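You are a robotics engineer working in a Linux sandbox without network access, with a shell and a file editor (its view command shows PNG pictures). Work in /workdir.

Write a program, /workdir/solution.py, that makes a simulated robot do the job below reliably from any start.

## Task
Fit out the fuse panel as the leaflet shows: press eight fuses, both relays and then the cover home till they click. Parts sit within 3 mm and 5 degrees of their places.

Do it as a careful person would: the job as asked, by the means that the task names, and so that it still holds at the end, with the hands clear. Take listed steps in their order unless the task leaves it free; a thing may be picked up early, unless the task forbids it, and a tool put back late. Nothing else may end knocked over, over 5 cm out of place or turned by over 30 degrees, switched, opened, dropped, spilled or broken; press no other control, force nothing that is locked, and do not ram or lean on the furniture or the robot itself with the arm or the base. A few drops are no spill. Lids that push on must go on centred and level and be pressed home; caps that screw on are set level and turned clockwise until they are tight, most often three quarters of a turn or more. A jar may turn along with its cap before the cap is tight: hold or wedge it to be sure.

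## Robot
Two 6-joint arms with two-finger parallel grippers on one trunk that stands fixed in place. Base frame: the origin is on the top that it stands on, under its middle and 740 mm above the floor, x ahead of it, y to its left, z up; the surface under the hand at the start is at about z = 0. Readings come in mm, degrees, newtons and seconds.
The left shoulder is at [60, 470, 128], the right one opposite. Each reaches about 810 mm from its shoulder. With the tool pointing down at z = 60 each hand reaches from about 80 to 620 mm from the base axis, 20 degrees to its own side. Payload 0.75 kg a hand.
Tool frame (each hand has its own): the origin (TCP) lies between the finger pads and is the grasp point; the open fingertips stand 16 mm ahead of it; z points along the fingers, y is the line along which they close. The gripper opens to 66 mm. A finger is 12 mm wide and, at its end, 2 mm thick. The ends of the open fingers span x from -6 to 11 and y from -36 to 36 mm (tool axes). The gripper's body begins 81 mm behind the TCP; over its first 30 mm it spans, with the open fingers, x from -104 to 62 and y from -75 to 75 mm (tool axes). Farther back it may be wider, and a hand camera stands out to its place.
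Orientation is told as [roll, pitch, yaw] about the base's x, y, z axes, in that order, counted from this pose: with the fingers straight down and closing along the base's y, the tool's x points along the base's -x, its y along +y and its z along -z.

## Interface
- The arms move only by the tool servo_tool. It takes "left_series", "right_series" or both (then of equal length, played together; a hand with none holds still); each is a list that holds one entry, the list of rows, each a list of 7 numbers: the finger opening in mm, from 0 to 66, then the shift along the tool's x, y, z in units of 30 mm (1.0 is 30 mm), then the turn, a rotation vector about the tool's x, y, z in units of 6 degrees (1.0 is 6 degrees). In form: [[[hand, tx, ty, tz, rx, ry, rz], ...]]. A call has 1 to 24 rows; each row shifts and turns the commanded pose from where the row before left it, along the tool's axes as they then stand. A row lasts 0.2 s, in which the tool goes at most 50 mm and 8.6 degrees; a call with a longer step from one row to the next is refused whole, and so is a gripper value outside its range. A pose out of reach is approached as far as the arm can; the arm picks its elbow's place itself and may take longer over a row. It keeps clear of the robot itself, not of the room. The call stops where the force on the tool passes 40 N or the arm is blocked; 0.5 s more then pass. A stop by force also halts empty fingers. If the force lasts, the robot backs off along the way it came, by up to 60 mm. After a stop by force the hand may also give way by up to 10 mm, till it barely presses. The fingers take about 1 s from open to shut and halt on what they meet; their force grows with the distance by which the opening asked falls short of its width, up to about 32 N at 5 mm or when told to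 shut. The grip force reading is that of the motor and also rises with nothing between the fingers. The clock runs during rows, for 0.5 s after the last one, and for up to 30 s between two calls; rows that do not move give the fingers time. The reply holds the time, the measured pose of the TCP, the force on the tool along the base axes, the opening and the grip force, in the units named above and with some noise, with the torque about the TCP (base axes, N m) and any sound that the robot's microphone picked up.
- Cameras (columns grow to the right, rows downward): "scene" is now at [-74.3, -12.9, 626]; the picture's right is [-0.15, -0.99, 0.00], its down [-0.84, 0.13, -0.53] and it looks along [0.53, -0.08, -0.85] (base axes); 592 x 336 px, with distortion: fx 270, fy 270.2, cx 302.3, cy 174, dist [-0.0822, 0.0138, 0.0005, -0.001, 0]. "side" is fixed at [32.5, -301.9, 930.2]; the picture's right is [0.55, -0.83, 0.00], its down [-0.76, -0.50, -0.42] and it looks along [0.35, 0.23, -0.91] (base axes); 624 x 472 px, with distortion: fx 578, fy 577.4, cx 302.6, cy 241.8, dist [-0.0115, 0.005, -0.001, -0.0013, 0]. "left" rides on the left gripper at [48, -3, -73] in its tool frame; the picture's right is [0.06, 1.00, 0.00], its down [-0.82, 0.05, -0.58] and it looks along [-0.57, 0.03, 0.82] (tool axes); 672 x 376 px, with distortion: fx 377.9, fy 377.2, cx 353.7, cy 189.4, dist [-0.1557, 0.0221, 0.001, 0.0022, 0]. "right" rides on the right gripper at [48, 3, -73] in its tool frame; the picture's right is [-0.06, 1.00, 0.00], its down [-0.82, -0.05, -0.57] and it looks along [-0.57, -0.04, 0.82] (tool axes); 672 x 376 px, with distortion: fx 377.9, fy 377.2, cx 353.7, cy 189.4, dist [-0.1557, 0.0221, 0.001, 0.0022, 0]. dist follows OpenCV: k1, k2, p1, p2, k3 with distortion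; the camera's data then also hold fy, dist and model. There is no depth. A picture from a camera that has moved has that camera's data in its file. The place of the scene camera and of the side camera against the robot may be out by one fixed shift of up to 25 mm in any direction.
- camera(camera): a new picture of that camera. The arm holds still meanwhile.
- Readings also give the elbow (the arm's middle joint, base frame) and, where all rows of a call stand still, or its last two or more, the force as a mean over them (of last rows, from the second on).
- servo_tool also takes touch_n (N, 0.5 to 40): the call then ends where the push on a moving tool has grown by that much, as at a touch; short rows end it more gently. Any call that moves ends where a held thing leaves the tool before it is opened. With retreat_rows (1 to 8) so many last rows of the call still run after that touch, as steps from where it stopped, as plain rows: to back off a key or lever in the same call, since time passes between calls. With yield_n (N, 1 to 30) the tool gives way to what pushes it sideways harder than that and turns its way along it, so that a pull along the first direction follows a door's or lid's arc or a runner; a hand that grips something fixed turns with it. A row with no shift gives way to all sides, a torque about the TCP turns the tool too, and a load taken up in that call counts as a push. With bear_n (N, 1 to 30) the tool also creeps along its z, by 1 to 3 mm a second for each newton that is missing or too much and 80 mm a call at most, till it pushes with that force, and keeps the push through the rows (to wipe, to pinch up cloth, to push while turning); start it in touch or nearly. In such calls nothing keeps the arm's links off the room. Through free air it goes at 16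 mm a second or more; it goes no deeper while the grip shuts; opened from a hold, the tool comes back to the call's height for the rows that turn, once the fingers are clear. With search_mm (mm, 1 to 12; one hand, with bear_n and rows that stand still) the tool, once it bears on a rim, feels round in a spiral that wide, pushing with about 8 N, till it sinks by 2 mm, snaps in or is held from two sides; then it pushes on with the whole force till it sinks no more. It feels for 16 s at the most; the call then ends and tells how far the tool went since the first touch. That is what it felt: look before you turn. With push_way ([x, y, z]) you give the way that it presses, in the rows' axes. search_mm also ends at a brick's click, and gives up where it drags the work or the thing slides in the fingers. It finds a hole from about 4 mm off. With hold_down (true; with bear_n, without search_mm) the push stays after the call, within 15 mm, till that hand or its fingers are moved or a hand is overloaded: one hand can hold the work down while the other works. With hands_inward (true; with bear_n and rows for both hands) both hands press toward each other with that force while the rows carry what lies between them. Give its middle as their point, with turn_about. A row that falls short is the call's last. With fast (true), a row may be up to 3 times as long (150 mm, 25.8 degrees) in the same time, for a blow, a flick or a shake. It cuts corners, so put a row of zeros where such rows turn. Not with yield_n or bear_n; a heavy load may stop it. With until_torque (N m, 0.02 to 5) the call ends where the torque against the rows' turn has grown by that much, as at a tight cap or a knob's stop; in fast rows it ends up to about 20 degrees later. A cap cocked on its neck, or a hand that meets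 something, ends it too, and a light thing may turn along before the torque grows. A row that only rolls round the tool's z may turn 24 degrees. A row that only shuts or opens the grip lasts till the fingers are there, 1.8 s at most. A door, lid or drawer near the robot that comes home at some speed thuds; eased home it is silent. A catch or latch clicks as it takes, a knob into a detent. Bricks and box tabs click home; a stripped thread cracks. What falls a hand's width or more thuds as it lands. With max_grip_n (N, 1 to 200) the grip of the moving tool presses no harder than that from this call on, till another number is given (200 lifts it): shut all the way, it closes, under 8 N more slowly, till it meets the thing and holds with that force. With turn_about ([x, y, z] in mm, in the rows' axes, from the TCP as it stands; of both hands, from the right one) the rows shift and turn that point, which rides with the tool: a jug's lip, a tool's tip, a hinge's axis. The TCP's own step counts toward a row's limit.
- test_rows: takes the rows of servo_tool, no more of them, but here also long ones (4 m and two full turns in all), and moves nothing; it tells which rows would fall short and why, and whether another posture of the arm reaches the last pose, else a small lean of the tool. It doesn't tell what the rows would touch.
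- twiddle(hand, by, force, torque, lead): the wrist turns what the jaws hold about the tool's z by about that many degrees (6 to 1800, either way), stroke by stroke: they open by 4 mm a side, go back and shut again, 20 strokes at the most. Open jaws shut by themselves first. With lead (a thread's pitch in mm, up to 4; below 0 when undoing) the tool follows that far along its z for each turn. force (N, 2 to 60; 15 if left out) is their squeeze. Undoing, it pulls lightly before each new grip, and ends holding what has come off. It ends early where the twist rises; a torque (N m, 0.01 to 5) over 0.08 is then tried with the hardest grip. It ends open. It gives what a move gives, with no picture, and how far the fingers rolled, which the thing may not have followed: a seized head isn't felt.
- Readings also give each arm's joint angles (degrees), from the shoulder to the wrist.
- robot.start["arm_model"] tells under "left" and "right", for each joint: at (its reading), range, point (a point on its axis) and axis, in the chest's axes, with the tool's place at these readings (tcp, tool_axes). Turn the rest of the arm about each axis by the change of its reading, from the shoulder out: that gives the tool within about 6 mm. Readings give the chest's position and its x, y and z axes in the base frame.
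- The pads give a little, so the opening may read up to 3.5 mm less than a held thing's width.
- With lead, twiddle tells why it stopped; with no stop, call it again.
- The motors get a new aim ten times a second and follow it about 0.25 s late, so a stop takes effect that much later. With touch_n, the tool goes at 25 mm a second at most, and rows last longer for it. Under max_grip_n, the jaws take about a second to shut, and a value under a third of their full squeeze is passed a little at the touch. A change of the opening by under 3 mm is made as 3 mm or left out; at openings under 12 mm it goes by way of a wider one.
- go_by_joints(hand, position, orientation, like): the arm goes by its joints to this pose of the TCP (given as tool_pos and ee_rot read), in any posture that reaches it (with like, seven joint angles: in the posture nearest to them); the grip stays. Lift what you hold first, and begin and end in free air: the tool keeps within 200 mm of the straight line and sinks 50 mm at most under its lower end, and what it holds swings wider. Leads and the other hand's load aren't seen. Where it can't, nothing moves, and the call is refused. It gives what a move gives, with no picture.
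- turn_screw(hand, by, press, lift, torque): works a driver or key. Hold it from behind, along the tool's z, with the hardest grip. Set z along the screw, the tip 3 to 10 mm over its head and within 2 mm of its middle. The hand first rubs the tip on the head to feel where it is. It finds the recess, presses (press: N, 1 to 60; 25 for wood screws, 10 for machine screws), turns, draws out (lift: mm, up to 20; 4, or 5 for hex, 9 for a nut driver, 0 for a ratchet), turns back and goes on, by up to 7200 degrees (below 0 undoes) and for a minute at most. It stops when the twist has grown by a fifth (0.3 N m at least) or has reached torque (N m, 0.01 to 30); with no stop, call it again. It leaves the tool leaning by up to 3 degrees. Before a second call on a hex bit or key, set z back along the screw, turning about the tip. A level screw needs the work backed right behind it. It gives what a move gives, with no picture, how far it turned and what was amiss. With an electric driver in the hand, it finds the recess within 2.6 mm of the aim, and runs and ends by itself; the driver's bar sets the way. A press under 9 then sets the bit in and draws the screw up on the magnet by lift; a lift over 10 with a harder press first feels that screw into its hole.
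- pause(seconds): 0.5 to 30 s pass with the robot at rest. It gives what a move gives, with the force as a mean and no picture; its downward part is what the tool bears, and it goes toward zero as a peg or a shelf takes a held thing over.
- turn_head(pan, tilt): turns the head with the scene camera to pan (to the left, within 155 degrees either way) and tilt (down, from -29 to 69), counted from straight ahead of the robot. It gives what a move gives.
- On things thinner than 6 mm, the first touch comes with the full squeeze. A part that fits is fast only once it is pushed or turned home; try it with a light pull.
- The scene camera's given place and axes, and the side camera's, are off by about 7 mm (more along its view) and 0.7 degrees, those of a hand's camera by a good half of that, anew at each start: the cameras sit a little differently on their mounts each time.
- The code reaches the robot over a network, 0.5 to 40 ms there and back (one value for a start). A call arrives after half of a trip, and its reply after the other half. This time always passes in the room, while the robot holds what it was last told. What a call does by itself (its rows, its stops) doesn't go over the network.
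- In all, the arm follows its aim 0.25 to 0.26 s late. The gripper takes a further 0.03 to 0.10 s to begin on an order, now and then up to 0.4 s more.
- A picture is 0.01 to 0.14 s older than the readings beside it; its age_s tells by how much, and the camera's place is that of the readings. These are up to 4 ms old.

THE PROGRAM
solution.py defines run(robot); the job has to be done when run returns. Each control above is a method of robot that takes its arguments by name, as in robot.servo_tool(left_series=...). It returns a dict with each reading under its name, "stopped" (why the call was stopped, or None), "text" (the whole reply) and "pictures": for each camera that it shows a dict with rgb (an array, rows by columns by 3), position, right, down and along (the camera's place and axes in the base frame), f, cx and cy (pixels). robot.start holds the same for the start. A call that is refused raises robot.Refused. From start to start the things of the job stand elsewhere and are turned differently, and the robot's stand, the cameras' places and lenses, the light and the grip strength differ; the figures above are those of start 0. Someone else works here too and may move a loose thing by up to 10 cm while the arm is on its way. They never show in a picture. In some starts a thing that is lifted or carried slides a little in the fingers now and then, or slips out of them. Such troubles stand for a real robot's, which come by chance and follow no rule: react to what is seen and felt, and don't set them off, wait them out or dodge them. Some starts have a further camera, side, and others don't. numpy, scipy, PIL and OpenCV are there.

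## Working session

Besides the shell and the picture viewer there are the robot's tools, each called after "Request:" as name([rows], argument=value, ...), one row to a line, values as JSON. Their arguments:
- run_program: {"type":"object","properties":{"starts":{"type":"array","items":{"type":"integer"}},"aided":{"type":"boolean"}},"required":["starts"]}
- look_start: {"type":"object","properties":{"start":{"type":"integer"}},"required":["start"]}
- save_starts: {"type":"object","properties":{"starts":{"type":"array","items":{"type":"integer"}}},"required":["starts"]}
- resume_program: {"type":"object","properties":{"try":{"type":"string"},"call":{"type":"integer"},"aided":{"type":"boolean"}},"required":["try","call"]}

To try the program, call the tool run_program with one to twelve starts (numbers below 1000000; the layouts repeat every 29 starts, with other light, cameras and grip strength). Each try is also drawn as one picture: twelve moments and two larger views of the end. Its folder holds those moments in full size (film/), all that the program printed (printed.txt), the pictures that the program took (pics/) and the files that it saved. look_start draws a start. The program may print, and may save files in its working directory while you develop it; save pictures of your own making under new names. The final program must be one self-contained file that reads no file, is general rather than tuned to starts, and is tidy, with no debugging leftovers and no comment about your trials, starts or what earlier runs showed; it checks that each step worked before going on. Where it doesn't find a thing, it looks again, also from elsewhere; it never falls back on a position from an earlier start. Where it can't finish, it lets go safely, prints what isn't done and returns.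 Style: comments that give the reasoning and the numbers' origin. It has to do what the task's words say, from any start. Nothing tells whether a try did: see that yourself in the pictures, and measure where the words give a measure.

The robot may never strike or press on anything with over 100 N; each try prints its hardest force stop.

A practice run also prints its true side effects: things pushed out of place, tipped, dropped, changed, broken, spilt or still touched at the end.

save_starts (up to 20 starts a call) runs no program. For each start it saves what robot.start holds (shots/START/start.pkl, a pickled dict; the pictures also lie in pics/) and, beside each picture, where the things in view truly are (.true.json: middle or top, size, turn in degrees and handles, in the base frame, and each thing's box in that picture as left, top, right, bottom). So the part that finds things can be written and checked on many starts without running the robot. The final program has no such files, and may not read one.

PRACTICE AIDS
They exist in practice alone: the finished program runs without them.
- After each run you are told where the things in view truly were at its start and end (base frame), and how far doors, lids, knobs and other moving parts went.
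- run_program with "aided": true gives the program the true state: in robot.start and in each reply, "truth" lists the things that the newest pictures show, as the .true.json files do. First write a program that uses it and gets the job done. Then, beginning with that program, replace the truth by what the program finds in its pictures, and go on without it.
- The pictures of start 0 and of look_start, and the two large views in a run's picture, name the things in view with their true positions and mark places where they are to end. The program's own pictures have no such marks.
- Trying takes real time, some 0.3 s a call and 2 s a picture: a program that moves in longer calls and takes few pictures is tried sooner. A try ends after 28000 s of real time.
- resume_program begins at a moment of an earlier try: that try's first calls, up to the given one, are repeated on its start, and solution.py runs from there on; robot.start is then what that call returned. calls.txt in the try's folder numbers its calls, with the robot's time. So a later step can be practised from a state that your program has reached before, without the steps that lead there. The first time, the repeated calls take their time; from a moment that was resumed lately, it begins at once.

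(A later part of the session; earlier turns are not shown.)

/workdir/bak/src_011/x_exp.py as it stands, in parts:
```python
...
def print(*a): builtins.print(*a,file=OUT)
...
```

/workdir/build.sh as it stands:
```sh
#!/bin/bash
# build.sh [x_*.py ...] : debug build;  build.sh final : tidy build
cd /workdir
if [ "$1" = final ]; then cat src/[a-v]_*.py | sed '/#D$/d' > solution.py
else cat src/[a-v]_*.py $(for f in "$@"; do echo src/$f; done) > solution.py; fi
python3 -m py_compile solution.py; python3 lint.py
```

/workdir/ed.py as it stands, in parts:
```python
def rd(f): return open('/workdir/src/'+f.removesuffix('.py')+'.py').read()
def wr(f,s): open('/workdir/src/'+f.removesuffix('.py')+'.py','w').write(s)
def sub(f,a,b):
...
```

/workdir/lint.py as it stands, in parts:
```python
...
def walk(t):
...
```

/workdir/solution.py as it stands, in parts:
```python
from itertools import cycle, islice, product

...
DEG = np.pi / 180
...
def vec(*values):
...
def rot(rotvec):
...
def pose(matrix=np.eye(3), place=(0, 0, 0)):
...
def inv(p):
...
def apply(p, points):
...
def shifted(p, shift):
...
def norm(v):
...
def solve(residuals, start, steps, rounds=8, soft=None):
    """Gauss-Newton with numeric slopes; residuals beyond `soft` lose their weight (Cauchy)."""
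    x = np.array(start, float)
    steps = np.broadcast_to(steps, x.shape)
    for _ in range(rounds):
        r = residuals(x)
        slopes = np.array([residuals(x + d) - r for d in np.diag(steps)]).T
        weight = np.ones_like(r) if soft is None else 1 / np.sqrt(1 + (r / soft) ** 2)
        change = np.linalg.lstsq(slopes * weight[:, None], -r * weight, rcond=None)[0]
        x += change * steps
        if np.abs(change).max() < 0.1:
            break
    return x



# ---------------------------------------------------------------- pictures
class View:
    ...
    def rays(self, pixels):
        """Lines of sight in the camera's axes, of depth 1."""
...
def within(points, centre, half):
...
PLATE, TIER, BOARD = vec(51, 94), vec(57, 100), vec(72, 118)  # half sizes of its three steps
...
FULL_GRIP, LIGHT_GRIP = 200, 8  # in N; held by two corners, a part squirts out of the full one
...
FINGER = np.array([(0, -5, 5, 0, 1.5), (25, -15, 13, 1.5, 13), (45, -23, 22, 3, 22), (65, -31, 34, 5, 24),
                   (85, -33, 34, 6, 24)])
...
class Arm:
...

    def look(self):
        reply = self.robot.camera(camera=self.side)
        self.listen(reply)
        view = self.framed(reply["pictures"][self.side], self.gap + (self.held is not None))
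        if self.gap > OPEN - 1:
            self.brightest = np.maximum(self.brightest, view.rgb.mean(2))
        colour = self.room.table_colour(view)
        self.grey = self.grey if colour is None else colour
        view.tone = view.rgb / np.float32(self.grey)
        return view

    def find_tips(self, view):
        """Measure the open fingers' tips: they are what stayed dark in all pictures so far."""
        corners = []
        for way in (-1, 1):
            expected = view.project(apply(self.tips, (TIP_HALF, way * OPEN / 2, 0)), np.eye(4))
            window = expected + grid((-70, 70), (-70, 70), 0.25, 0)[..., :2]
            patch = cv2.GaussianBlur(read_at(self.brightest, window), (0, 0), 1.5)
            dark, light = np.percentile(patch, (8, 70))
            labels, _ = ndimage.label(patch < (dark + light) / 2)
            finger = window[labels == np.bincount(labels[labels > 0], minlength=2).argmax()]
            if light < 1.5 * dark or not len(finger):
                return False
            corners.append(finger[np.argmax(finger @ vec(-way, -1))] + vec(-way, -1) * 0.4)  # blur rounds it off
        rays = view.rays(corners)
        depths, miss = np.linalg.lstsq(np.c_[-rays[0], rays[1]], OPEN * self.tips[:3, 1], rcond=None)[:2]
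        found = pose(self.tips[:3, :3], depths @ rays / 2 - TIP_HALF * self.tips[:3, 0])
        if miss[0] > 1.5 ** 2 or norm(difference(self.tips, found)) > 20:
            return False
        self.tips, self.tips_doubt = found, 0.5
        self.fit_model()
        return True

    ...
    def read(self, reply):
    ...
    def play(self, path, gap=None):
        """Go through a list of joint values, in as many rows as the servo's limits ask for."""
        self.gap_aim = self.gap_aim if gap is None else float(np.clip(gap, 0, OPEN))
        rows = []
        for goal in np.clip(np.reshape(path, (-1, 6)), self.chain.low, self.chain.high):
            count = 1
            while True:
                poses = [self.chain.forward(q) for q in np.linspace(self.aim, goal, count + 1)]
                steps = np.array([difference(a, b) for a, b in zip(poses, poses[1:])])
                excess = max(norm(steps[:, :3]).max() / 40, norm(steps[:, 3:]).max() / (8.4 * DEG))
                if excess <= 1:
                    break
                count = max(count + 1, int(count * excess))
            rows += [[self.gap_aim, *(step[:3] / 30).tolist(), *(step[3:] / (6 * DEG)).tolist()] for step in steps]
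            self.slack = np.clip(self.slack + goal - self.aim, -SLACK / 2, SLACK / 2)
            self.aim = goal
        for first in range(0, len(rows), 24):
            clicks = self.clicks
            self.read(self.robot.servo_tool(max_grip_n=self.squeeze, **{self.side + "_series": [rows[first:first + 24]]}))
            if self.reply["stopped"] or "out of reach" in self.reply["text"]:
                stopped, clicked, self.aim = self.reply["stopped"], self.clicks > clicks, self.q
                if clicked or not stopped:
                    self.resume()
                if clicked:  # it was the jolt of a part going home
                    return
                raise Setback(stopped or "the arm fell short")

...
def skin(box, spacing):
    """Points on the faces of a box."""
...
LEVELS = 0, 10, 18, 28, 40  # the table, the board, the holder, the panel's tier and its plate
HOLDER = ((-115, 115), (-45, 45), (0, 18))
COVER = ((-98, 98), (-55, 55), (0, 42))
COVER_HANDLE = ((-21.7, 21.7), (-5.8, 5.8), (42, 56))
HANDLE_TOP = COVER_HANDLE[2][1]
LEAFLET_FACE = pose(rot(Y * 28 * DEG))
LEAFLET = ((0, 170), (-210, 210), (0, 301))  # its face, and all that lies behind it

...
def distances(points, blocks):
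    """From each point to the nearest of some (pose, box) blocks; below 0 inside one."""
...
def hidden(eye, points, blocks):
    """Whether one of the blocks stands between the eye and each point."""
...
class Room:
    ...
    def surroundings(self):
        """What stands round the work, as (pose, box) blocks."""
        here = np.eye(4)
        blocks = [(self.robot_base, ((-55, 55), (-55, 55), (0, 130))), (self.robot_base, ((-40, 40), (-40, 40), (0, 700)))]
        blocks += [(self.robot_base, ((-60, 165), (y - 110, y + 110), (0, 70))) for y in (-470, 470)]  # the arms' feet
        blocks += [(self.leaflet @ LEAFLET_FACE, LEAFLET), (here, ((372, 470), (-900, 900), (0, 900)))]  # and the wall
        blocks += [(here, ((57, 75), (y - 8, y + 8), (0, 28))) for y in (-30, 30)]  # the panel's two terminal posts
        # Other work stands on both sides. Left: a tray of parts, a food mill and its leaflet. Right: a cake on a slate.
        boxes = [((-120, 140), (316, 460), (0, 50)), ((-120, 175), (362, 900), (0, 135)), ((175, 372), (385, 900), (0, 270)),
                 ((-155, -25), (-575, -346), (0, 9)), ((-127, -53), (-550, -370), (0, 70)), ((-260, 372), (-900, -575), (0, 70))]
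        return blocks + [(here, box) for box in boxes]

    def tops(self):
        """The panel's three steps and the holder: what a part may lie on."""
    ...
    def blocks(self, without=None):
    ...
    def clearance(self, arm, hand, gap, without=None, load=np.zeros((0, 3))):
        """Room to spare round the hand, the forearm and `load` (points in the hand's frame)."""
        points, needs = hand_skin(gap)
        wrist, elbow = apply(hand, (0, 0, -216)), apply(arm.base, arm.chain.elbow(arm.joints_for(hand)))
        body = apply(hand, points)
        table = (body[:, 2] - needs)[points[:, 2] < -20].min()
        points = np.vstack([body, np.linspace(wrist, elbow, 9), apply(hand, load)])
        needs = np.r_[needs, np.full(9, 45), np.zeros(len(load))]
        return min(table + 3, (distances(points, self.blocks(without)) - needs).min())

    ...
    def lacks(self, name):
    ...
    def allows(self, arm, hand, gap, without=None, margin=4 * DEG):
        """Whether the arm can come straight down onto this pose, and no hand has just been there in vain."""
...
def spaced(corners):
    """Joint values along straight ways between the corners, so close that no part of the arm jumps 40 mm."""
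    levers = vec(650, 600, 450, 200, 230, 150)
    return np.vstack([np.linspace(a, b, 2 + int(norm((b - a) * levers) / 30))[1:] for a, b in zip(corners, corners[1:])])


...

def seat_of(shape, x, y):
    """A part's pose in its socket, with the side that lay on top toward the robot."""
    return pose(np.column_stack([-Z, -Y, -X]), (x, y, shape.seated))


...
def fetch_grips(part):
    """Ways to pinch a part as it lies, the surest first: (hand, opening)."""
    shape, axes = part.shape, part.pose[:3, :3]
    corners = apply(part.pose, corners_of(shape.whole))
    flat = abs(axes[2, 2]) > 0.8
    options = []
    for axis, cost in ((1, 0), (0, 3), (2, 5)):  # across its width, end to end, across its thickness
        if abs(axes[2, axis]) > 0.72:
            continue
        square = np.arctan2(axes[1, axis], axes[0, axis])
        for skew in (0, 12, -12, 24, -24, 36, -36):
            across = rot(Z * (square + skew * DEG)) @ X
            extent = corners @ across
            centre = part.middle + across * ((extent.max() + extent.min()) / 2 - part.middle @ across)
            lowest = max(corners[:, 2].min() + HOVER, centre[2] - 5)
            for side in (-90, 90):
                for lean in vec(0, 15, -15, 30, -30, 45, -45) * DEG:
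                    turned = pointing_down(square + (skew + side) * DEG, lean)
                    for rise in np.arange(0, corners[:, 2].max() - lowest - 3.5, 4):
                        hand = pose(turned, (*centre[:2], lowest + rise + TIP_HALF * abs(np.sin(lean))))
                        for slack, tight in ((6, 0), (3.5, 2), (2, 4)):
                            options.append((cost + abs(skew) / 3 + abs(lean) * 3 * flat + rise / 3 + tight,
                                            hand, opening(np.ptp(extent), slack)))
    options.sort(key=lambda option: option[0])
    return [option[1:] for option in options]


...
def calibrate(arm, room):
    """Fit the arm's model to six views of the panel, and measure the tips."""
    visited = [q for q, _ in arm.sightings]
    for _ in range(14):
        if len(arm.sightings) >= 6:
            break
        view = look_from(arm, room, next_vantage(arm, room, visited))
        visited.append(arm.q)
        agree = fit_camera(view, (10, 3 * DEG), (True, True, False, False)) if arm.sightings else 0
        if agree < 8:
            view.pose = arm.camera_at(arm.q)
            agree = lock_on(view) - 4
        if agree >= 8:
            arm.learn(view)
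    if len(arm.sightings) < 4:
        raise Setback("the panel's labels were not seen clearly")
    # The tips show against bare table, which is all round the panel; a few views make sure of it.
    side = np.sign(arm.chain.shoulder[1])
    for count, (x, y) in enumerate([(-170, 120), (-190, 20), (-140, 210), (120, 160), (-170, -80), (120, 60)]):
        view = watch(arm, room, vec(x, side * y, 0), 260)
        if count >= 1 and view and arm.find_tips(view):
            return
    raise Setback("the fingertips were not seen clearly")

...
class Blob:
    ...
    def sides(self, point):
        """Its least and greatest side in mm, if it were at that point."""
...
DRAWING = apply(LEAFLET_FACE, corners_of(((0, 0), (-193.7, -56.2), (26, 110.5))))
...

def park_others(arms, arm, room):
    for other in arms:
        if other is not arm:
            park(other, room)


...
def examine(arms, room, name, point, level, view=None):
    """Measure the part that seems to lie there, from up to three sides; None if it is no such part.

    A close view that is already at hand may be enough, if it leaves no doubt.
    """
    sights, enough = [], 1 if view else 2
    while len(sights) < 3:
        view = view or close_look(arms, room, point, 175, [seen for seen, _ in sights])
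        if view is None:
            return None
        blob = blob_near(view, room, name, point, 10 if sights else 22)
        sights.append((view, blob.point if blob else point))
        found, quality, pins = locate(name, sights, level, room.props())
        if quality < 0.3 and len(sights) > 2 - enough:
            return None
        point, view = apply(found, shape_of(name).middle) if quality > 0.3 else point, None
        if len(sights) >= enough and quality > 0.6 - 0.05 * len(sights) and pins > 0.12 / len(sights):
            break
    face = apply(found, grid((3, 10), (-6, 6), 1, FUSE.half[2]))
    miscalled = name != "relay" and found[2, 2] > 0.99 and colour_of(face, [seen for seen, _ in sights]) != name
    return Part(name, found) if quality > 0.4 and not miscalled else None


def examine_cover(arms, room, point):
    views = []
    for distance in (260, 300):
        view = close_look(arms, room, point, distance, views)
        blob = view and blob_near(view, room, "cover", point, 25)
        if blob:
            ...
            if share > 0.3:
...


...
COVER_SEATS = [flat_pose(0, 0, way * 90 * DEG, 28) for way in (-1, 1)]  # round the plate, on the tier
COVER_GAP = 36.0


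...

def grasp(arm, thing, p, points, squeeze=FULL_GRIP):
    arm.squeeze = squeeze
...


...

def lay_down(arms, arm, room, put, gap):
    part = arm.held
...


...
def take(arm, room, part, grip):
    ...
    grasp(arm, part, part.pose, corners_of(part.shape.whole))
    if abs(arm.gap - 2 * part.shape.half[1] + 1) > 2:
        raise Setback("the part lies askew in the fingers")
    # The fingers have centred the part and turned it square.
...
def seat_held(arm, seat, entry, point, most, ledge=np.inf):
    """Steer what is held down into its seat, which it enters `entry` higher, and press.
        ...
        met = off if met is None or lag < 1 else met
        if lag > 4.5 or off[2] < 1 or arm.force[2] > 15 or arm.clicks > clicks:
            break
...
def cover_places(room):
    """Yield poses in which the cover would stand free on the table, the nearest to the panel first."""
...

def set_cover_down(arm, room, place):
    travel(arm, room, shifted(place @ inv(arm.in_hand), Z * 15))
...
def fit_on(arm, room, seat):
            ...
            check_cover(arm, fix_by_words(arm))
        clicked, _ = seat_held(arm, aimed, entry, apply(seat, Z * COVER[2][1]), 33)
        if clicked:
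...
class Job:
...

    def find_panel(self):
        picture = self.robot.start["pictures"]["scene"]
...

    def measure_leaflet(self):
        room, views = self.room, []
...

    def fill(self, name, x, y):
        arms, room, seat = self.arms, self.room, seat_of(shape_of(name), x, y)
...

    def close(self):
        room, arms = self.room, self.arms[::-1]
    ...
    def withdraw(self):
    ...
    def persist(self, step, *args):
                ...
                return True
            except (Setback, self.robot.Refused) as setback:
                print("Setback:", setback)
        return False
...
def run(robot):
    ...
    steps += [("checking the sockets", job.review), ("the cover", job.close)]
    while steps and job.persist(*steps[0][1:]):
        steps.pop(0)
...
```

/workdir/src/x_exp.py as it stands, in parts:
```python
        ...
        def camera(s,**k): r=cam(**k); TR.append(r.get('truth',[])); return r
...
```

```bash
cd /workdir && awk 'length($0)>120 {print FILENAME": "FNR": "$0}' src/[a-v]_*.py | grep -v '#D$' | sed 's/^src\///' | cut -c1-220
```

```text
c_panel.py: 72:         if peak < 1.35 * ground or not len(inked) or np.abs(np.ptp(inked, axis=0) - 2 * half).max() > (4 if rough else 1.3):
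c_panel.py: 90:             return np.r_[((view.project(points, nudged(before, step)) - pixels) / noise[:, None]).ravel(), step / spread]
e_arm.py: 98:             outline = np.array([[(x, way * (gap / 2 + y), -row[0]) for x in row[1:3] for y in row[3:]] for row in FINGER])
e_arm.py: 100:                 ahead = np.maximum(apply(self.tips, np.vstack(piece)), (-np.inf, -np.inf, 6))  # their roots lie beside the lens
e_arm.py: 159:             self.read(self.robot.go_by_joints(hand=self.side, position=tool[:3, 3].tolist(), orientation=angles.tolist(),
e_arm.py: 182:             self.read(self.robot.servo_tool(max_grip_n=self.squeeze, **{self.side + "_series": [rows[first:first + 24]]}))
f_outline.py: 72:             return [((view.project(apply(p, points)) - edges) * normals).sum(1) for view, points, normals, edges, _ in sightings]
f_outline.py: 77:     return nudged(prior, step), [(np.abs(miss) < 1).sum() / max(seen[-1], 12) for miss, seen in zip(misses(step), sightings)]
g_room.py: 24:         self.points = np.vstack([skin(self.body, 5), skin(((self.body[0, 1], length), (-reach, reach), (-pins[2], pins[2])), 4)])
g_room.py: 109:         blocks = [(self.robot_base, ((-55, 55), (-55, 55), (0, 130))), (self.robot_base, ((-40, 40), (-40, 40), (0, 700)))]
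g_room.py: 114:         boxes = [((-120, 140), (316, 460), (0, 50)), ((-120, 175), (362, 900), (0, 135)), ((175, 372), (385, 900), (0, 270)),
g_room.py: 115:                  ((-155, -25), (-575, -346), (0, 9)), ((-127, -53), (-550, -370), (0, 70)), ((-260, 372), (-900, -575), (0, 70))]
g_room.py: 120:         blocks = [(np.eye(4), ((-x, x), (-y, y), (0, z))) for (x, y), z in ((BOARD, 10), (TIER, 28), (PLATE, PLATE_TOP))]
g_room.py: 124:         return max([0] + [box[2][1] for p, box in self.tops() if within(apply(inv(p), point), 0, (box[0][1], box[1][1]))])
g_room.py: 178:         return (not any(alike) and all(arm.chain.margin(arm.joints_for(shifted(hand, Z * up))) > margin for up in (0, 60))
h_plan.py: 23:     return np.vstack([np.linspace(a, b, 2 + int(norm((b - a) * levers) / 30))[1:] for a, b in zip(corners, corners[1:])])
h_plan.py: 36:         for out, (lift, tuck) in product((0, 15), ((0, 0), (7, 0), (14, 14), (15, 0), (25, 15), (35, 35), (25, -5), (48, 38))):
h_plan.py: 43:             if all(room.clearance(arm, shifted(arm.hand_at(q), -Z * sag), OPEN, arm.held, arm.load) > min(wanted, 0.2 * way)
h_plan.py: 177:             options.append((4 * camera[2, 2] - 5 * apart + 0.3 * np.abs(arm.joints_for(hand) - arm.q).max() + 2 * reach / distance
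j_parts.py: 61:         self.ray = view.pose[:3, :3] @ vec(moments["m10"] / moments["m00"], moments["m01"] / moments["m00"], 1000) / 1000
j_parts.py: 80:     masks = [(name, (hue > low) & (hue <= high) & (chroma > least), chroma + 0.05) for name, (low, high, least) in COLOURS.items()]
j_parts.py: 83:     ground = np.minimum(cv2.morphologyEx(table, cv2.MORPH_CLOSE, np.ones((int(45 * scale),) * 2)), 1.1)  # wipes out a relay
j_parts.py: 85:     masks += [("relay", (table < share * ground) & (chroma < 0.13), 1 / (grey + 0.02)) for share in 0.66 * 0.88 ** np.arange(9)]
j_parts.py: 96:             inner, outer, beyond = (np.log(read_at(strength, (rim + way * outward)[None]) + 1e-3) for way in (-2, 2.5, 7))
j_parts.py: 102:             elif not ((12 < short < 34 and 18 < long < 40) if name == "relay" else (blob.sharp and 2.5 < short < 20 and 11 < long < 26)):
j_parts.py: 106:                     and all(other.name != blob.name or norm(other.point - blob.point) > 10 or blob.sharp > other.sharp for other in blobs)):
k_locate.py: 31:     ends = np.array([[seen * np.roll((end, *sides), k) for end in (-1, 1)] for sides in ((1, -1), (-1, 1), (1, 1)) for k in range(3)])
k_locate.py: 36:     which = np.round(np.arctan2(normal[..., 1], normal[..., 0]) / (15 * DEG)).astype(int) % 24 + np.repeat((0, 0, 24), 3)
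k_locate.py: 52:     strips = apply(p, [[(x, y, side * height) for x in along] for y in (-middle - half - 1.6, -middle, 0, middle, middle + half + 1.6)])
k_locate.py: 81:             pins = sum(pin_contrast(shape, view, shifted(p, point - middle)) for (view, _), point in zip(sights, points))
k_locate.py: 90:     rival = max([0] + [other for _, p, fits, other in options if p[:3, 0] @ best[:3, 0] < 0.3 and fits > quality - 0.15])
l_fixtures.py: 26:             scores = cv2.matchTemplate(np.float32(ink / count), cv2.GaussianBlur(drawing, (0, 0), 1.5 / step), cv2.TM_CCOEFF_NORMED)
l_fixtures.py: 40:     layers = [(view, 1 - view.rgb[..., 2] / np.percentile(view.rgb[view.clear > 0][:, 2], 85), 0.1, [DRAWING]) for view in views]
l_fixtures.py: 41:     ring = np.array([DRAWING.mean(0) + share * (corner + way * (other - corner) - DRAWING.mean(0)) for share in (0.85, 1.15)
l_fixtures.py: 42:                      for corner, other in zip(DRAWING[[0, 1, 3, 2]], DRAWING[[1, 3, 2, 0]]) for way in np.arange(0, 1, 0.1)])
l_fixtures.py: 45:                   - 0.35 * view.sample(view.clear, apply(guess, ring + shifts))) @ np.repeat((1, -1), 40) for view, dark, *_ in layers)
m_survey.py: 129:         if not room.lacks(blob.name) or any(name == blob.name and norm(blob.point - place) < 14 for name, place in tried):
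m_survey.py: 133:         elif room.cover is not None and hidden(blob.view.pose[:3, 3], blob.point[None], [(room.cover, COVER_HANDLE)])[0]:
n_choose.py: 22:     flat = part.pose[2, 2] > 0.995 and distances(apply(part.pose, part.shape.points) + Z * 5, room.blocks(part)).min() > 4
n_choose.py: 50:               if all(distances(points + Z + shift * share, blocks).min() > min(now, 2) - 0.7 for share in np.arange(0.1, 1.05, 0.1))]
q_job.py: 79:                 places = (place for place in cover_places(room) if room.allows(arm, place @ inv(arm.in_hand), COVER_GAP, COVER))
q_job.py: 83:                 puts = (laid_down(part.shape, arm.hand, arm.hand @ arm.in_hand, lying) for lying in open_places(room, part))
q_job.py: 84:                 put = first_of((put for put in puts if room.allows(arm, put, gap, part)), "no room to put the part down")
q_job.py: 203:     steps += [(f"{name} at {x:.0f}, {y:.0f} mm from the panel's middle", job.fill, name, x, y) for name, x, y in SOCKETS]
```

```bash
cd /workdir && cp solution.py bak/final_before_wrap.py && cat > wrap.py <<'EOF'
from ed import *
def brk(f, before, after, indent):
    """break a line between two fragments"""
    sub(f, before + ' ' + after, before + '\n' + ' ' * indent + after)

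sub('a_geom', 'from itertools import cycle', '''"""Fit out the fuse panel: eight fuses, two relays and then the cover, each pressed till it clicks.

The arms' readings are off by more than a socket allows, so all that matters is measured with the
hands' cameras:
1. Each arm looks at the panel's labels from six postures and fits a model of itself to them.
2. The table is searched for the parts, and each is measured from close by.
3. A lying part is laid where the hand has room, taken by its head with the hand leaning back, and
   swung upright. Over its socket the labels give the last correction; then it is pressed home.
4. When a last look shows all ten seated, the cover goes on and the hands withdraw.
A step that fails its check raises Setback: the arms are made safe, look again and try anew.
"""
from itertools import cycle''')
sub('a_geom', '    return x\n\n\n', '    return x\n\n')

sub('c_panel', '''        if peak < 1.35 * ground or not len(inked) or np.abs(np.ptp(inked, axis=0) - 2 * half).max() > (4 if rough else 1.3):''',
'''        if (peak < 1.35 * ground or not len(inked)
                or np.abs(np.ptp(inked, axis=0) - 2 * half).max() > (4 if rough else 1.3)):''')
brk('c_panel', '/ noise[:, None]).ravel(),', 'step / spread]', 25)
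brk('e_arm', 'for y in row[3:]]', 'for row in FINGER])', 32)
sub('e_arm', '''                ahead = np.maximum(apply(self.tips, np.vstack(piece)), (-np.inf, -np.inf, 6))  # their roots lie beside the lens
''', '''                # Their roots lie beside the lens, where nothing can be projected.
                ahead = np.maximum(apply(self.tips, np.vstack(piece)), (-np.inf, -np.inf, 6))
''')
sub('e_arm', '''position=tool[:3, 3].tolist(), orientation=angles.tolist(),
''', '''position=tool[:3, 3].tolist(),
                                              orientation=angles.tolist(),
''')
brk('e_arm', 'servo_tool(max_grip_n=self.squeeze,', '**{self.side', 44)
brk('f_outline', '* normals).sum(1)', 'for view, points, normals, edges, _', 20)
brk('f_outline', 'max(seen[-1], 12)', 'for miss, seen', 33)
brk('g_room', 'np.vstack([skin(self.body, 5),', 'skin(((self', 33)
sub('g_room', '''        blocks = [(self.robot_base, ((-55, 55), (-55, 55), (0, 130))), (self.robot_base, ((-40, 40), (-40, 40), (0, 700)))]
''', '''        blocks = [(self.robot_base, ((-55, 55), (-55, 55), (0, 130))),  # the foot of the robot's mast
                  (self.robot_base, ((-40, 40), (-40, 40), (0, 700)))]
''')
sub('g_room', '''        # Other work stands on both sides. Left: a tray of parts, a food mill and its leaflet. Right: a cake on a slate.
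        boxes = [((-120, 140), (316, 460), (0, 50)), ((-120, 175), (362, 900), (0, 135)), ((175, 372), (385, 900), (0, 270)),
                 ((-155, -25), (-575, -346), (0, 9)), ((-127, -53), (-550, -370), (0, 70)), ((-260, 372), (-900, -575), (0, 70))]
''', '''        # The bench's other work has its own places on both sides of the panel. The arms keep out of them.
        boxes = [((-120, 140), (316, 460), (0, 50)),  # left: a board of parts
                 ((-120, 175), (362, 900), (0, 135)),  # a food mill
                 ((175, 372), (385, 900), (0, 270)),  # its leaflet
                 ((-155, -25), (-575, -346), (0, 9)),  # right: a slate
                 ((-127, -53), (-550, -370), (0, 70)),  # the cake on it
                 ((-260, 372), (-900, -575), (0, 70))]  # and whatever lies beyond
''')
brk('g_room', '(-y, y), (0, z)))', 'for (x, y), z in ((BOARD', 18)
brk('g_room', 'for p, box in self.tops()', 'if within(apply(inv(p)', 26)
brk('g_room', 'return (not any(alike)', 'and all(arm.chain', 16)
brk('h_plan', '/ 30))[1:]', 'for a, b in zip(corners', 22)
sub('h_plan', '''        for out, (lift, tuck) in product((0, 15), ((0, 0), (7, 0), (14, 14), (15, 0), (25, 15), (35, 35), (25, -5), (48, 38))):
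''', '''        bends = (0, 0), (7, 0), (14, 14), (15, 0), (25, 15), (35, 35), (25, -5), (48, 38)
        for out, (lift, tuck) in product((0, 15), bends):
''')
sub('h_plan', '''OPEN, arm.held, arm.load) > min(wanted, 0.2 * way)
                   for q, way''', '''OPEN, arm.held, arm.load)
                   > min(wanted, 0.2 * way) for q, way''')
sub('h_plan', '''.max() + 2 * reach / distance
                            + hidden''', '''.max()
                            + 2 * reach / distance + hidden''')
sub('j_parts', '''        self.ray = view.pose[:3, :3] @ vec(moments["m10"] / moments["m00"], moments["m01"] / moments["m00"], 1000) / 1000
''', '''        self.ray = view.pose[:3, :3] @ vec(moments["m10"] / moments["m00"],
                                           moments["m01"] / moments["m00"], 1000) / 1000
''')
brk('j_parts', 'chroma + 0.05)', 'for name, (low', 13)
sub('j_parts', '''    ground = np.minimum(cv2.morphologyEx(table, cv2.MORPH_CLOSE, np.ones((int(45 * scale),) * 2)), 1.1)  # wipes out a relay
''', '''    # Closing gaps of 45 mm wipes out a relay, and leaves the ground that it lies on.
    ground = np.minimum(cv2.morphologyEx(table, cv2.MORPH_CLOSE, np.ones((int(45 * scale),) * 2)), 1.1)
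''')
brk('j_parts', '1 / (grey + 0.02))', 'for share in', 14)
brk('j_parts', '[None]) + 1e-3)', 'for way in', 36)
brk('j_parts', 'if name == "relay"', 'else (blob.sharp and', 22)
brk('j_parts', 'or blob.sharp > other.sharp', 'for other in', 28)
brk('k_locate', 'for end in (-1, 1)]', 'for sides in', 21)
sub('k_locate', '''    which = np.round(np.arctan2(normal[..., 1], normal[..., 0]) / (15 * DEG)).astype(int) % 24 + np.repeat((0, 0, 24), 3)
''', '''    which = (np.round(np.arctan2(normal[..., 1], normal[..., 0]) / (15 * DEG)).astype(int) % 24
             + np.repeat((0, 0, 24), 3))
''')
brk('k_locate', 'for x in along]', 'for y in (-middle', 23)
brk('k_locate', 'shifted(p, point - middle))', 'for (view, _), point', 23)
brk('k_locate', 'fits, other in options', 'if p[:3, 0]', 23)
brk('l_fixtures', 'cv2.GaussianBlur(drawing, (0, 0), 1.5 / step),', 'cv2.TM_CCOEFF', 39)
brk('l_fixtures', '0.1, [DRAWING])', 'for view in views]', 14)
sub('l_fixtures', '''- DRAWING.mean(0)) for share in (0.85, 1.15)
                     for corner, other in zip(DRAWING[[0, 1, 3, 2]], DRAWING[[1, 3, 2, 0]]) for way''', '''- DRAWING.mean(0))
                     for share in (0.85, 1.15)  # just inside its rim it is dark, just outside white
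                     for corner, other in zip(DRAWING[[0, 1, 3, 2]], DRAWING[[1, 3, 2, 0]])
                     for way''')
brk('l_fixtures', '@ np.repeat((1, -1), 40)', 'for view, dark', 17)
sub('m_survey', '''        if not room.lacks(blob.name) or any(name == blob.name and norm(blob.point - place) < 14 for name, place in tried):
''', '''        if (not room.lacks(blob.name)
                or any(name == blob.name and norm(blob.point - place) < 14 for name, place in tried)):
''')
sub('m_survey', '''        elif room.cover is not None and hidden(blob.view.pose[:3, 3], blob.point[None], [(room.cover, COVER_HANDLE)])[0]:
''', '''        elif (room.cover is not None
              and hidden(blob.view.pose[:3, 3], blob.point[None], [(room.cover, COVER_HANDLE)])[0]):
''')
sub('n_choose', '''    flat = part.pose[2, 2] > 0.995 and distances(apply(part.pose, part.shape.points) + Z * 5, room.blocks(part)).min() > 4
''', '''    flat = (part.pose[2, 2] > 0.995
            and distances(apply(part.pose, part.shape.points) + Z * 5, room.blocks(part)).min() > 4)
''')
brk('n_choose', 'min(now, 2) - 0.7', 'for share in', 21)
brk('q_job', 'for place in cover_places(room)', 'if room.allows', 26)
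brk('q_job', 'arm.hand @ arm.in_hand, lying)', 'for lying in', 24)
brk('q_job', 'if room.allows(arm, put, gap, part)),', '"no room', 31)
brk('q_job', 'job.fill, name, x, y)', 'for name, x, y', 14)
sub('q_job', '''            except (Setback, self.robot.Refused) as setback:
''', '''            # The last two are what a fit to a poor picture raises when it breaks down.
            except (Setback, self.robot.Refused, ValueError, cv2.error) as setback:
''')
EOF
cat ed.py; python3 wrap.py && ./build.sh final && awk 'length($0)>120 {print FNR": "$0}' solution.py; cat > astcmp.py <<'EOF'
import ast,sys,difflib
def t(f):
    m=ast.parse(open(f).read())
    for n in ast.walk(m):
        if isinstance(n,(ast.Module,ast.FunctionDef,ast.ClassDef)) and ast.get_docstring(n): n.body=n.body[1:]
    return ast.unparse(m).splitlines()
for l in difflib.unified_diff(t(sys.argv[1]),t(sys.argv[2]),n=0,lineterm=''): print(l[:200])
EOF
python3 astcmp.py bak/final_before_wrap.py solution.py; grep -n -B3 "^# -----" solution.py | grep -v "^--" | cut -c1-70 | head -90
```

```text
def rd(f): return open('/workdir/src/'+f.removesuffix('.py')+'.py').read()
def wr(f,s): open('/workdir/src/'+f.removesuffix('.py')+'.py','w').write(s)
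def sub(f,a,b):
    s=rd(f); assert a in s,(f,a); wr(f,s.replace(a,b))
def repl(f,a,b,new):
    """replace from the text a up to (not including) the text b; b None = to the end"""
    s=rd(f); i=s.index(a); j=len(s) if b is None else s.index(b,i+1); wr(f,s[:i]+new+s[j:])
5-from scipy import ndimage
6-from scipy.spatial.transform import Rotation
7-
8:# ---------------------------------------------------------------- g
87-
88-
89-
90:# ---------------------------------------------------------------- 
148-    return (np.abs(points[..., :len(half)] - centre) <= half).all(
149-
150-
151:# ----------------------------------------------------------------
250-    view.pose[:3, 3] = (view.pose[:3, 3] - Z * PLATE_TOP) / scale 
251-    return fit_camera(view, (30, 6 * DEG), (True, True, True, Fals
252-
253:# ----------------------------------------------------------------
557-        slopes = [(apply(self.hand_at(self.q + d), local) - point)
558-        return np.array(slopes) @ force / STIFFNESS
559-
560:# ----------------------------------------------------------------
634-                     np.r_[np.ones(count), np.full(6, 9)])
635-    return nudged(prior, step), [(np.abs(miss) < 1).sum() / max(se
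636-
637:# ----------------------------------------------------------------
813-        return (not any(alike) and all(arm.chain.margin(arm.joints
814-                and all(self.clearance(arm, shifted(hand, Z * up),
815-
816:# ----------------------------------------------------------------
991-                            + hidden(camera[:3, 3], ring, room.fix
992-    return look_from(arm, room, min(options, key=lambda option: op
993-
994:# ----------------------------------------------------------------
1044-            return
1045-    raise Setback("the fingertips were not seen clearly")
1046-
1047:# ---------------------------------------------------------------
1152-                blobs.append(blob)
1153-    return blobs
1154-
1155:# ---------------------------------------------------------------
1243-    rival = max([0] + [other for _, p, fits, other in options if 
1244-    return best if best[2, 2] >= 0 else best @ pose(rot(X * np.pi
1245-
1246:# ---------------------------------------------------------------
1315-    found, shares = fit_cover(blob.view, rough, doubt)
1316-    return flat_pose(*found[:2, 3], yaw_of(found)), min(shares)
1317-
1318:# ---------------------------------------------------------------
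1452-        if found is None:
1453-            room.duds.append(blob.point)
1454-
1455:# ---------------------------------------------------------------
1530-                            return arm, grip, goal
1531-    return None
1532-
1533:# ---------------------------------------------------------------
1616-    if name == "relay":
1617-        room.parts += filter(None, [find_fallen_relay(arms, room,
1618-
1619:# ---------------------------------------------------------------
1895-            poke(arms, room, part)
1896-    print(f"The {part.name} at {part.pose[0, 3]:.0f}, {part.pose[
1897-
1898:# ---------------------------------------------------------------
1965-        arm.rise(45)
1966-    raise Setback("the cover does not click")
1967-
1968:# ---------------------------------------------------------------Traceback (most recent call last):
  File "/workdir/wrap.py", line 18, in <module>
    sub('a_geom', '    return x\n\n\n', '    return x\n\n')
    ~~~^^^^^^^^^^^^^^^^^^^^^^^^^^^^^^^^^^^^^^^^^^^^^^^^^^^^
  File "/workdir/ed.py", line 4, in sub
    s=rd(f); assert a in s,(f,a); wr(f,s.replace(a,b))
                    ^^^^^^
AssertionError: ('a_geom', '    return x\n\n\n')
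```

```bash
cd /workdir && python3 - <<'EOF'
s=open('wrap.py').read()
i=s.index("sub('a_geom', 'from itertools"); j=s.index("sub('c_panel', '''        if peak")
open('wrap.py','w').write(s[:i]+s[j:])
import glob
for k,f in enumerate(sorted(glob.glob('src/[a-v]_*.py'))):
    t=open(f).read().strip('\n')+'\n'
    open(f,'w').write(('\n\n' if k else '')+t)
EOF
python3 wrap.py && ./build.sh final && awk 'length($0)>120 {print FNR": "$0}' solution.py; python3 astcmp.py bak/final_before_wrap.py solution.py; head -24 solution.py; sed -n '/def margin/,/^OPEN/p' solution.py
```

```text
--- 
+++ 
@@ -642 +642,2 @@
-        for out, (lift, tuck) in product((0, 15), ((0, 0), (7, 0), (14, 14), (15, 0), (25, 15), (35, 35), (25, -5), (48, 38))):
+        bends = ((0, 0), (7, 0), (14, 14), (15, 0), (25, 15), (35, 35), (25, -5), (48, 38))
+        for out, (lift, tuck) in product((0, 15), bends):
@@ -1667 +1668 @@
-            except (Setback, self.robot.Refused) as setback:
+            except (Setback, self.robot.Refused, ValueError, cv2.error) as setback:
"""Fit out the fuse panel: eight fuses, two relays and then the cover, each pressed till it clicks.

The arms' readings are off by more than a socket allows, so all that matters is measured with the
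hands' cameras:
1. Each arm looks at the panel's labels from six postures and fits a model of itself to them.
2. The table is searched for the parts, and each is measured from close by.
3. A lying part is laid where the hand has room, taken by its head with the hand leaning back, and
   swung upright. Over its socket the labels give the last correction; then it is pressed home.
4. When a last look shows all ten seated, the cover goes on and the hands withdraw.
A step that fails its check raises Setback: the arms are made safe, look again and try anew.
"""
from itertools import cycle, islice, product

import cv2
import numpy as np
from scipy import ndimage
from scipy.spatial.transform import Rotation

# ---------------------------------------------------------------- geometry
# Lengths are in mm and angles in radians unless a name says otherwise. A pose is a 4 x 4 matrix.

DEG = np.pi / 180
X, Y, Z = np.eye(3)

    def margin(self, q):
        """How far the joints are from their stops, a stretched elbow and a straight wrist.

        The waist counts threefold: it bears no weight, and a degree of it moves the hand a long way.
        """
        stops = np.minimum(q - self.low, self.high - q) * vec(3, 1, 1, 1, 1, 1)
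        return min(stops.min(), q[2] - self.crank - 14 * DEG, q[4] - 15 * DEG)


class Setback(Exception):
    """A step did not work out; the caller makes the arm safe, looks again and tries anew."""


OPEN = 66.0
```

```bash
cd /workdir && cp solution.py bak/final_wrapped.py && cat > com.py <<'EOF'
from ed import *
def above(f, line, comment):
    """put a comment line above a line of code"""
    s = rd(f); assert s.count(line) == 1, (f, line, s.count(line))
    i = s.rindex('\n', 0, s.index(line)) + 1
    pad = ' ' * (len(s[i:]) - len(s[i:].lstrip(' ')))
    wr(f, s[:i] + ''.join(pad + '# ' + c + '\n' for c in comment.split('\n')) + s[i:])
def doc(f, head, text):
    s = rd(f); assert s.count(head) == 1, (f, head)
    i = s.index('\n', s.index(head)) + 1
    pad = ' ' * (len(s[i:]) - len(s[i:].lstrip(' ')))
    wr(f, s[:i] + pad + '"""' + text + '"""\n' + s[i:])

above('e_arm', 'excess = max(norm(steps', 'A row may be 50 mm and 8.6 degrees long; its units are 30 mm and 6 degrees.')
sub('e_arm', 'for first in range(0, len(rows), 24):\n', 'for first in range(0, len(rows), 24):  # the most that one call takes\n')
doc('e_arm', 'def look(self):', "Take a picture, with its colours measured against the table's.")
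above('e_arm', 'rays = view.rays(corners)', 'The two corners are the full opening apart, which tells how far off they are.')
above('g_room', 'HOLDER = ((-115', 'A box is a span along each axis of its own frame. These too were measured in rectified pictures.')
sub('g_room', 'LEAFLET_FACE = pose(rot(Y * 28 * DEG))\n', 'LEAFLET_FACE = pose(rot(Y * 28 * DEG))  # the card leans back\n')
above('g_room', 'wrist, elbow = apply(hand', 'The wrist lies 216 mm behind the tips, and the forearm counts as a rod of 45 mm radius.')
sub('h_plan', 'levers = vec(650, 600, 450, 200, 230, 150)\n', 'levers = vec(650, 600, 450, 200, 230, 150)  # from each joint\'s axis to the farthest point that it moves\n')
doc('h_plan', 'def seat_of(shape, x, y):', 'x') if False else None
above('h_plan', 'options.append((4 * camera[2, 2]', 'A blocked line of sight costs most; then a flat view, a like one, a far one and a long way to go.')
above('h_plan', 'options.append((cost + abs(skew) / 3', 'Each departure from a square, deep and roomy grip makes a slip likelier.')
above('i_ready', 'if agree < 8:', 'Eight of the twenty words fix the camera well. A search from afar has to show four more.')
above('m_survey', 'if len(sights) >= enough and quality', 'The more sides it has been seen from, the less clear each view needs to be.')
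doc('m_survey', 'def park_others(arms, arm, room):', 'The arms work one at a time, so that neither is in the way of the other or of its camera.')
doc('m_survey', 'def examine_cover(arms, room, point):', "The cover's pose from a close look at the handle that seems to be there; None if it is no cover.")
sub('n_choose', 'COVER_GAP = 36.0\n', 'COVER_GAP = 36.0  # the fingers come down 12 mm clear of each side of the handle\n')
doc('o_handle', 'def grasp(arm, thing, p, points, squeeze=FULL_GRIP):', 'Shut the fingers on a thing at pose p; `points` on it are kept clear of the room from then on.')
sub('o_handle', 'if abs(arm.gap - 2 * part.shape.half[1] + 1) > 2:\n', 'if abs(arm.gap - 2 * part.shape.half[1] + 1) > 2:  # the pads give by 1 mm\n')
above('o_handle', 'if lag > 4.5 or off[2] < 1', 'Once it stays well behind its aim or meets resistance, pressing takes over from steering.')
doc('o_handle', 'def lay_down(arms, arm, room, put, gap):', 'Put the held part on the table with the hand at `put`, and see how it has come to lie.')
doc('p_cover', 'def set_cover_down(arm, room, place):', 'Stand the held cover on the table. The aim lies 2 mm lower, so that it rests before it is let go.')
above('p_cover', 'clicked, _ = seat_held(arm, aimed, entry', 'A push fit may take up to 30 N.')
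doc('q_job', 'def find_panel(self):', "The panel's rough pose in the base frame, by the head's camera, which turns if it sees none.")
doc('q_job', 'def measure_leaflet(self):', 'It stands close behind the parts. If it cannot be measured, the hands stay well clear of it.')
doc('q_job', 'def fill(self, name, x, y):', 'Get a part of that name into the socket at x, y, unless one is there already.')
doc('q_job', 'def close(self):', 'Put the cover on.')
above('q_job', 'while steps and job.persist', 'The leaflet gives an order, so a step that cannot be done ends the work.')
EOF
python3 com.py && ./build.sh final && awk 'length($0)>120 {print FNR": "$0}' solution.py; python3 astcmp.py bak/final_wrapped.py solution.py; cp -r src bak/src_final1; grep -n -i "trial\|start[s ]\|earlier\|run[s ]\|layout\|practice" solution.py | grep "#\|\"\"\"" | cut -c1-160
```

```text
670:    """A part's own frame starts in the middle of its head: x runs to the pins, y along its width."""
```

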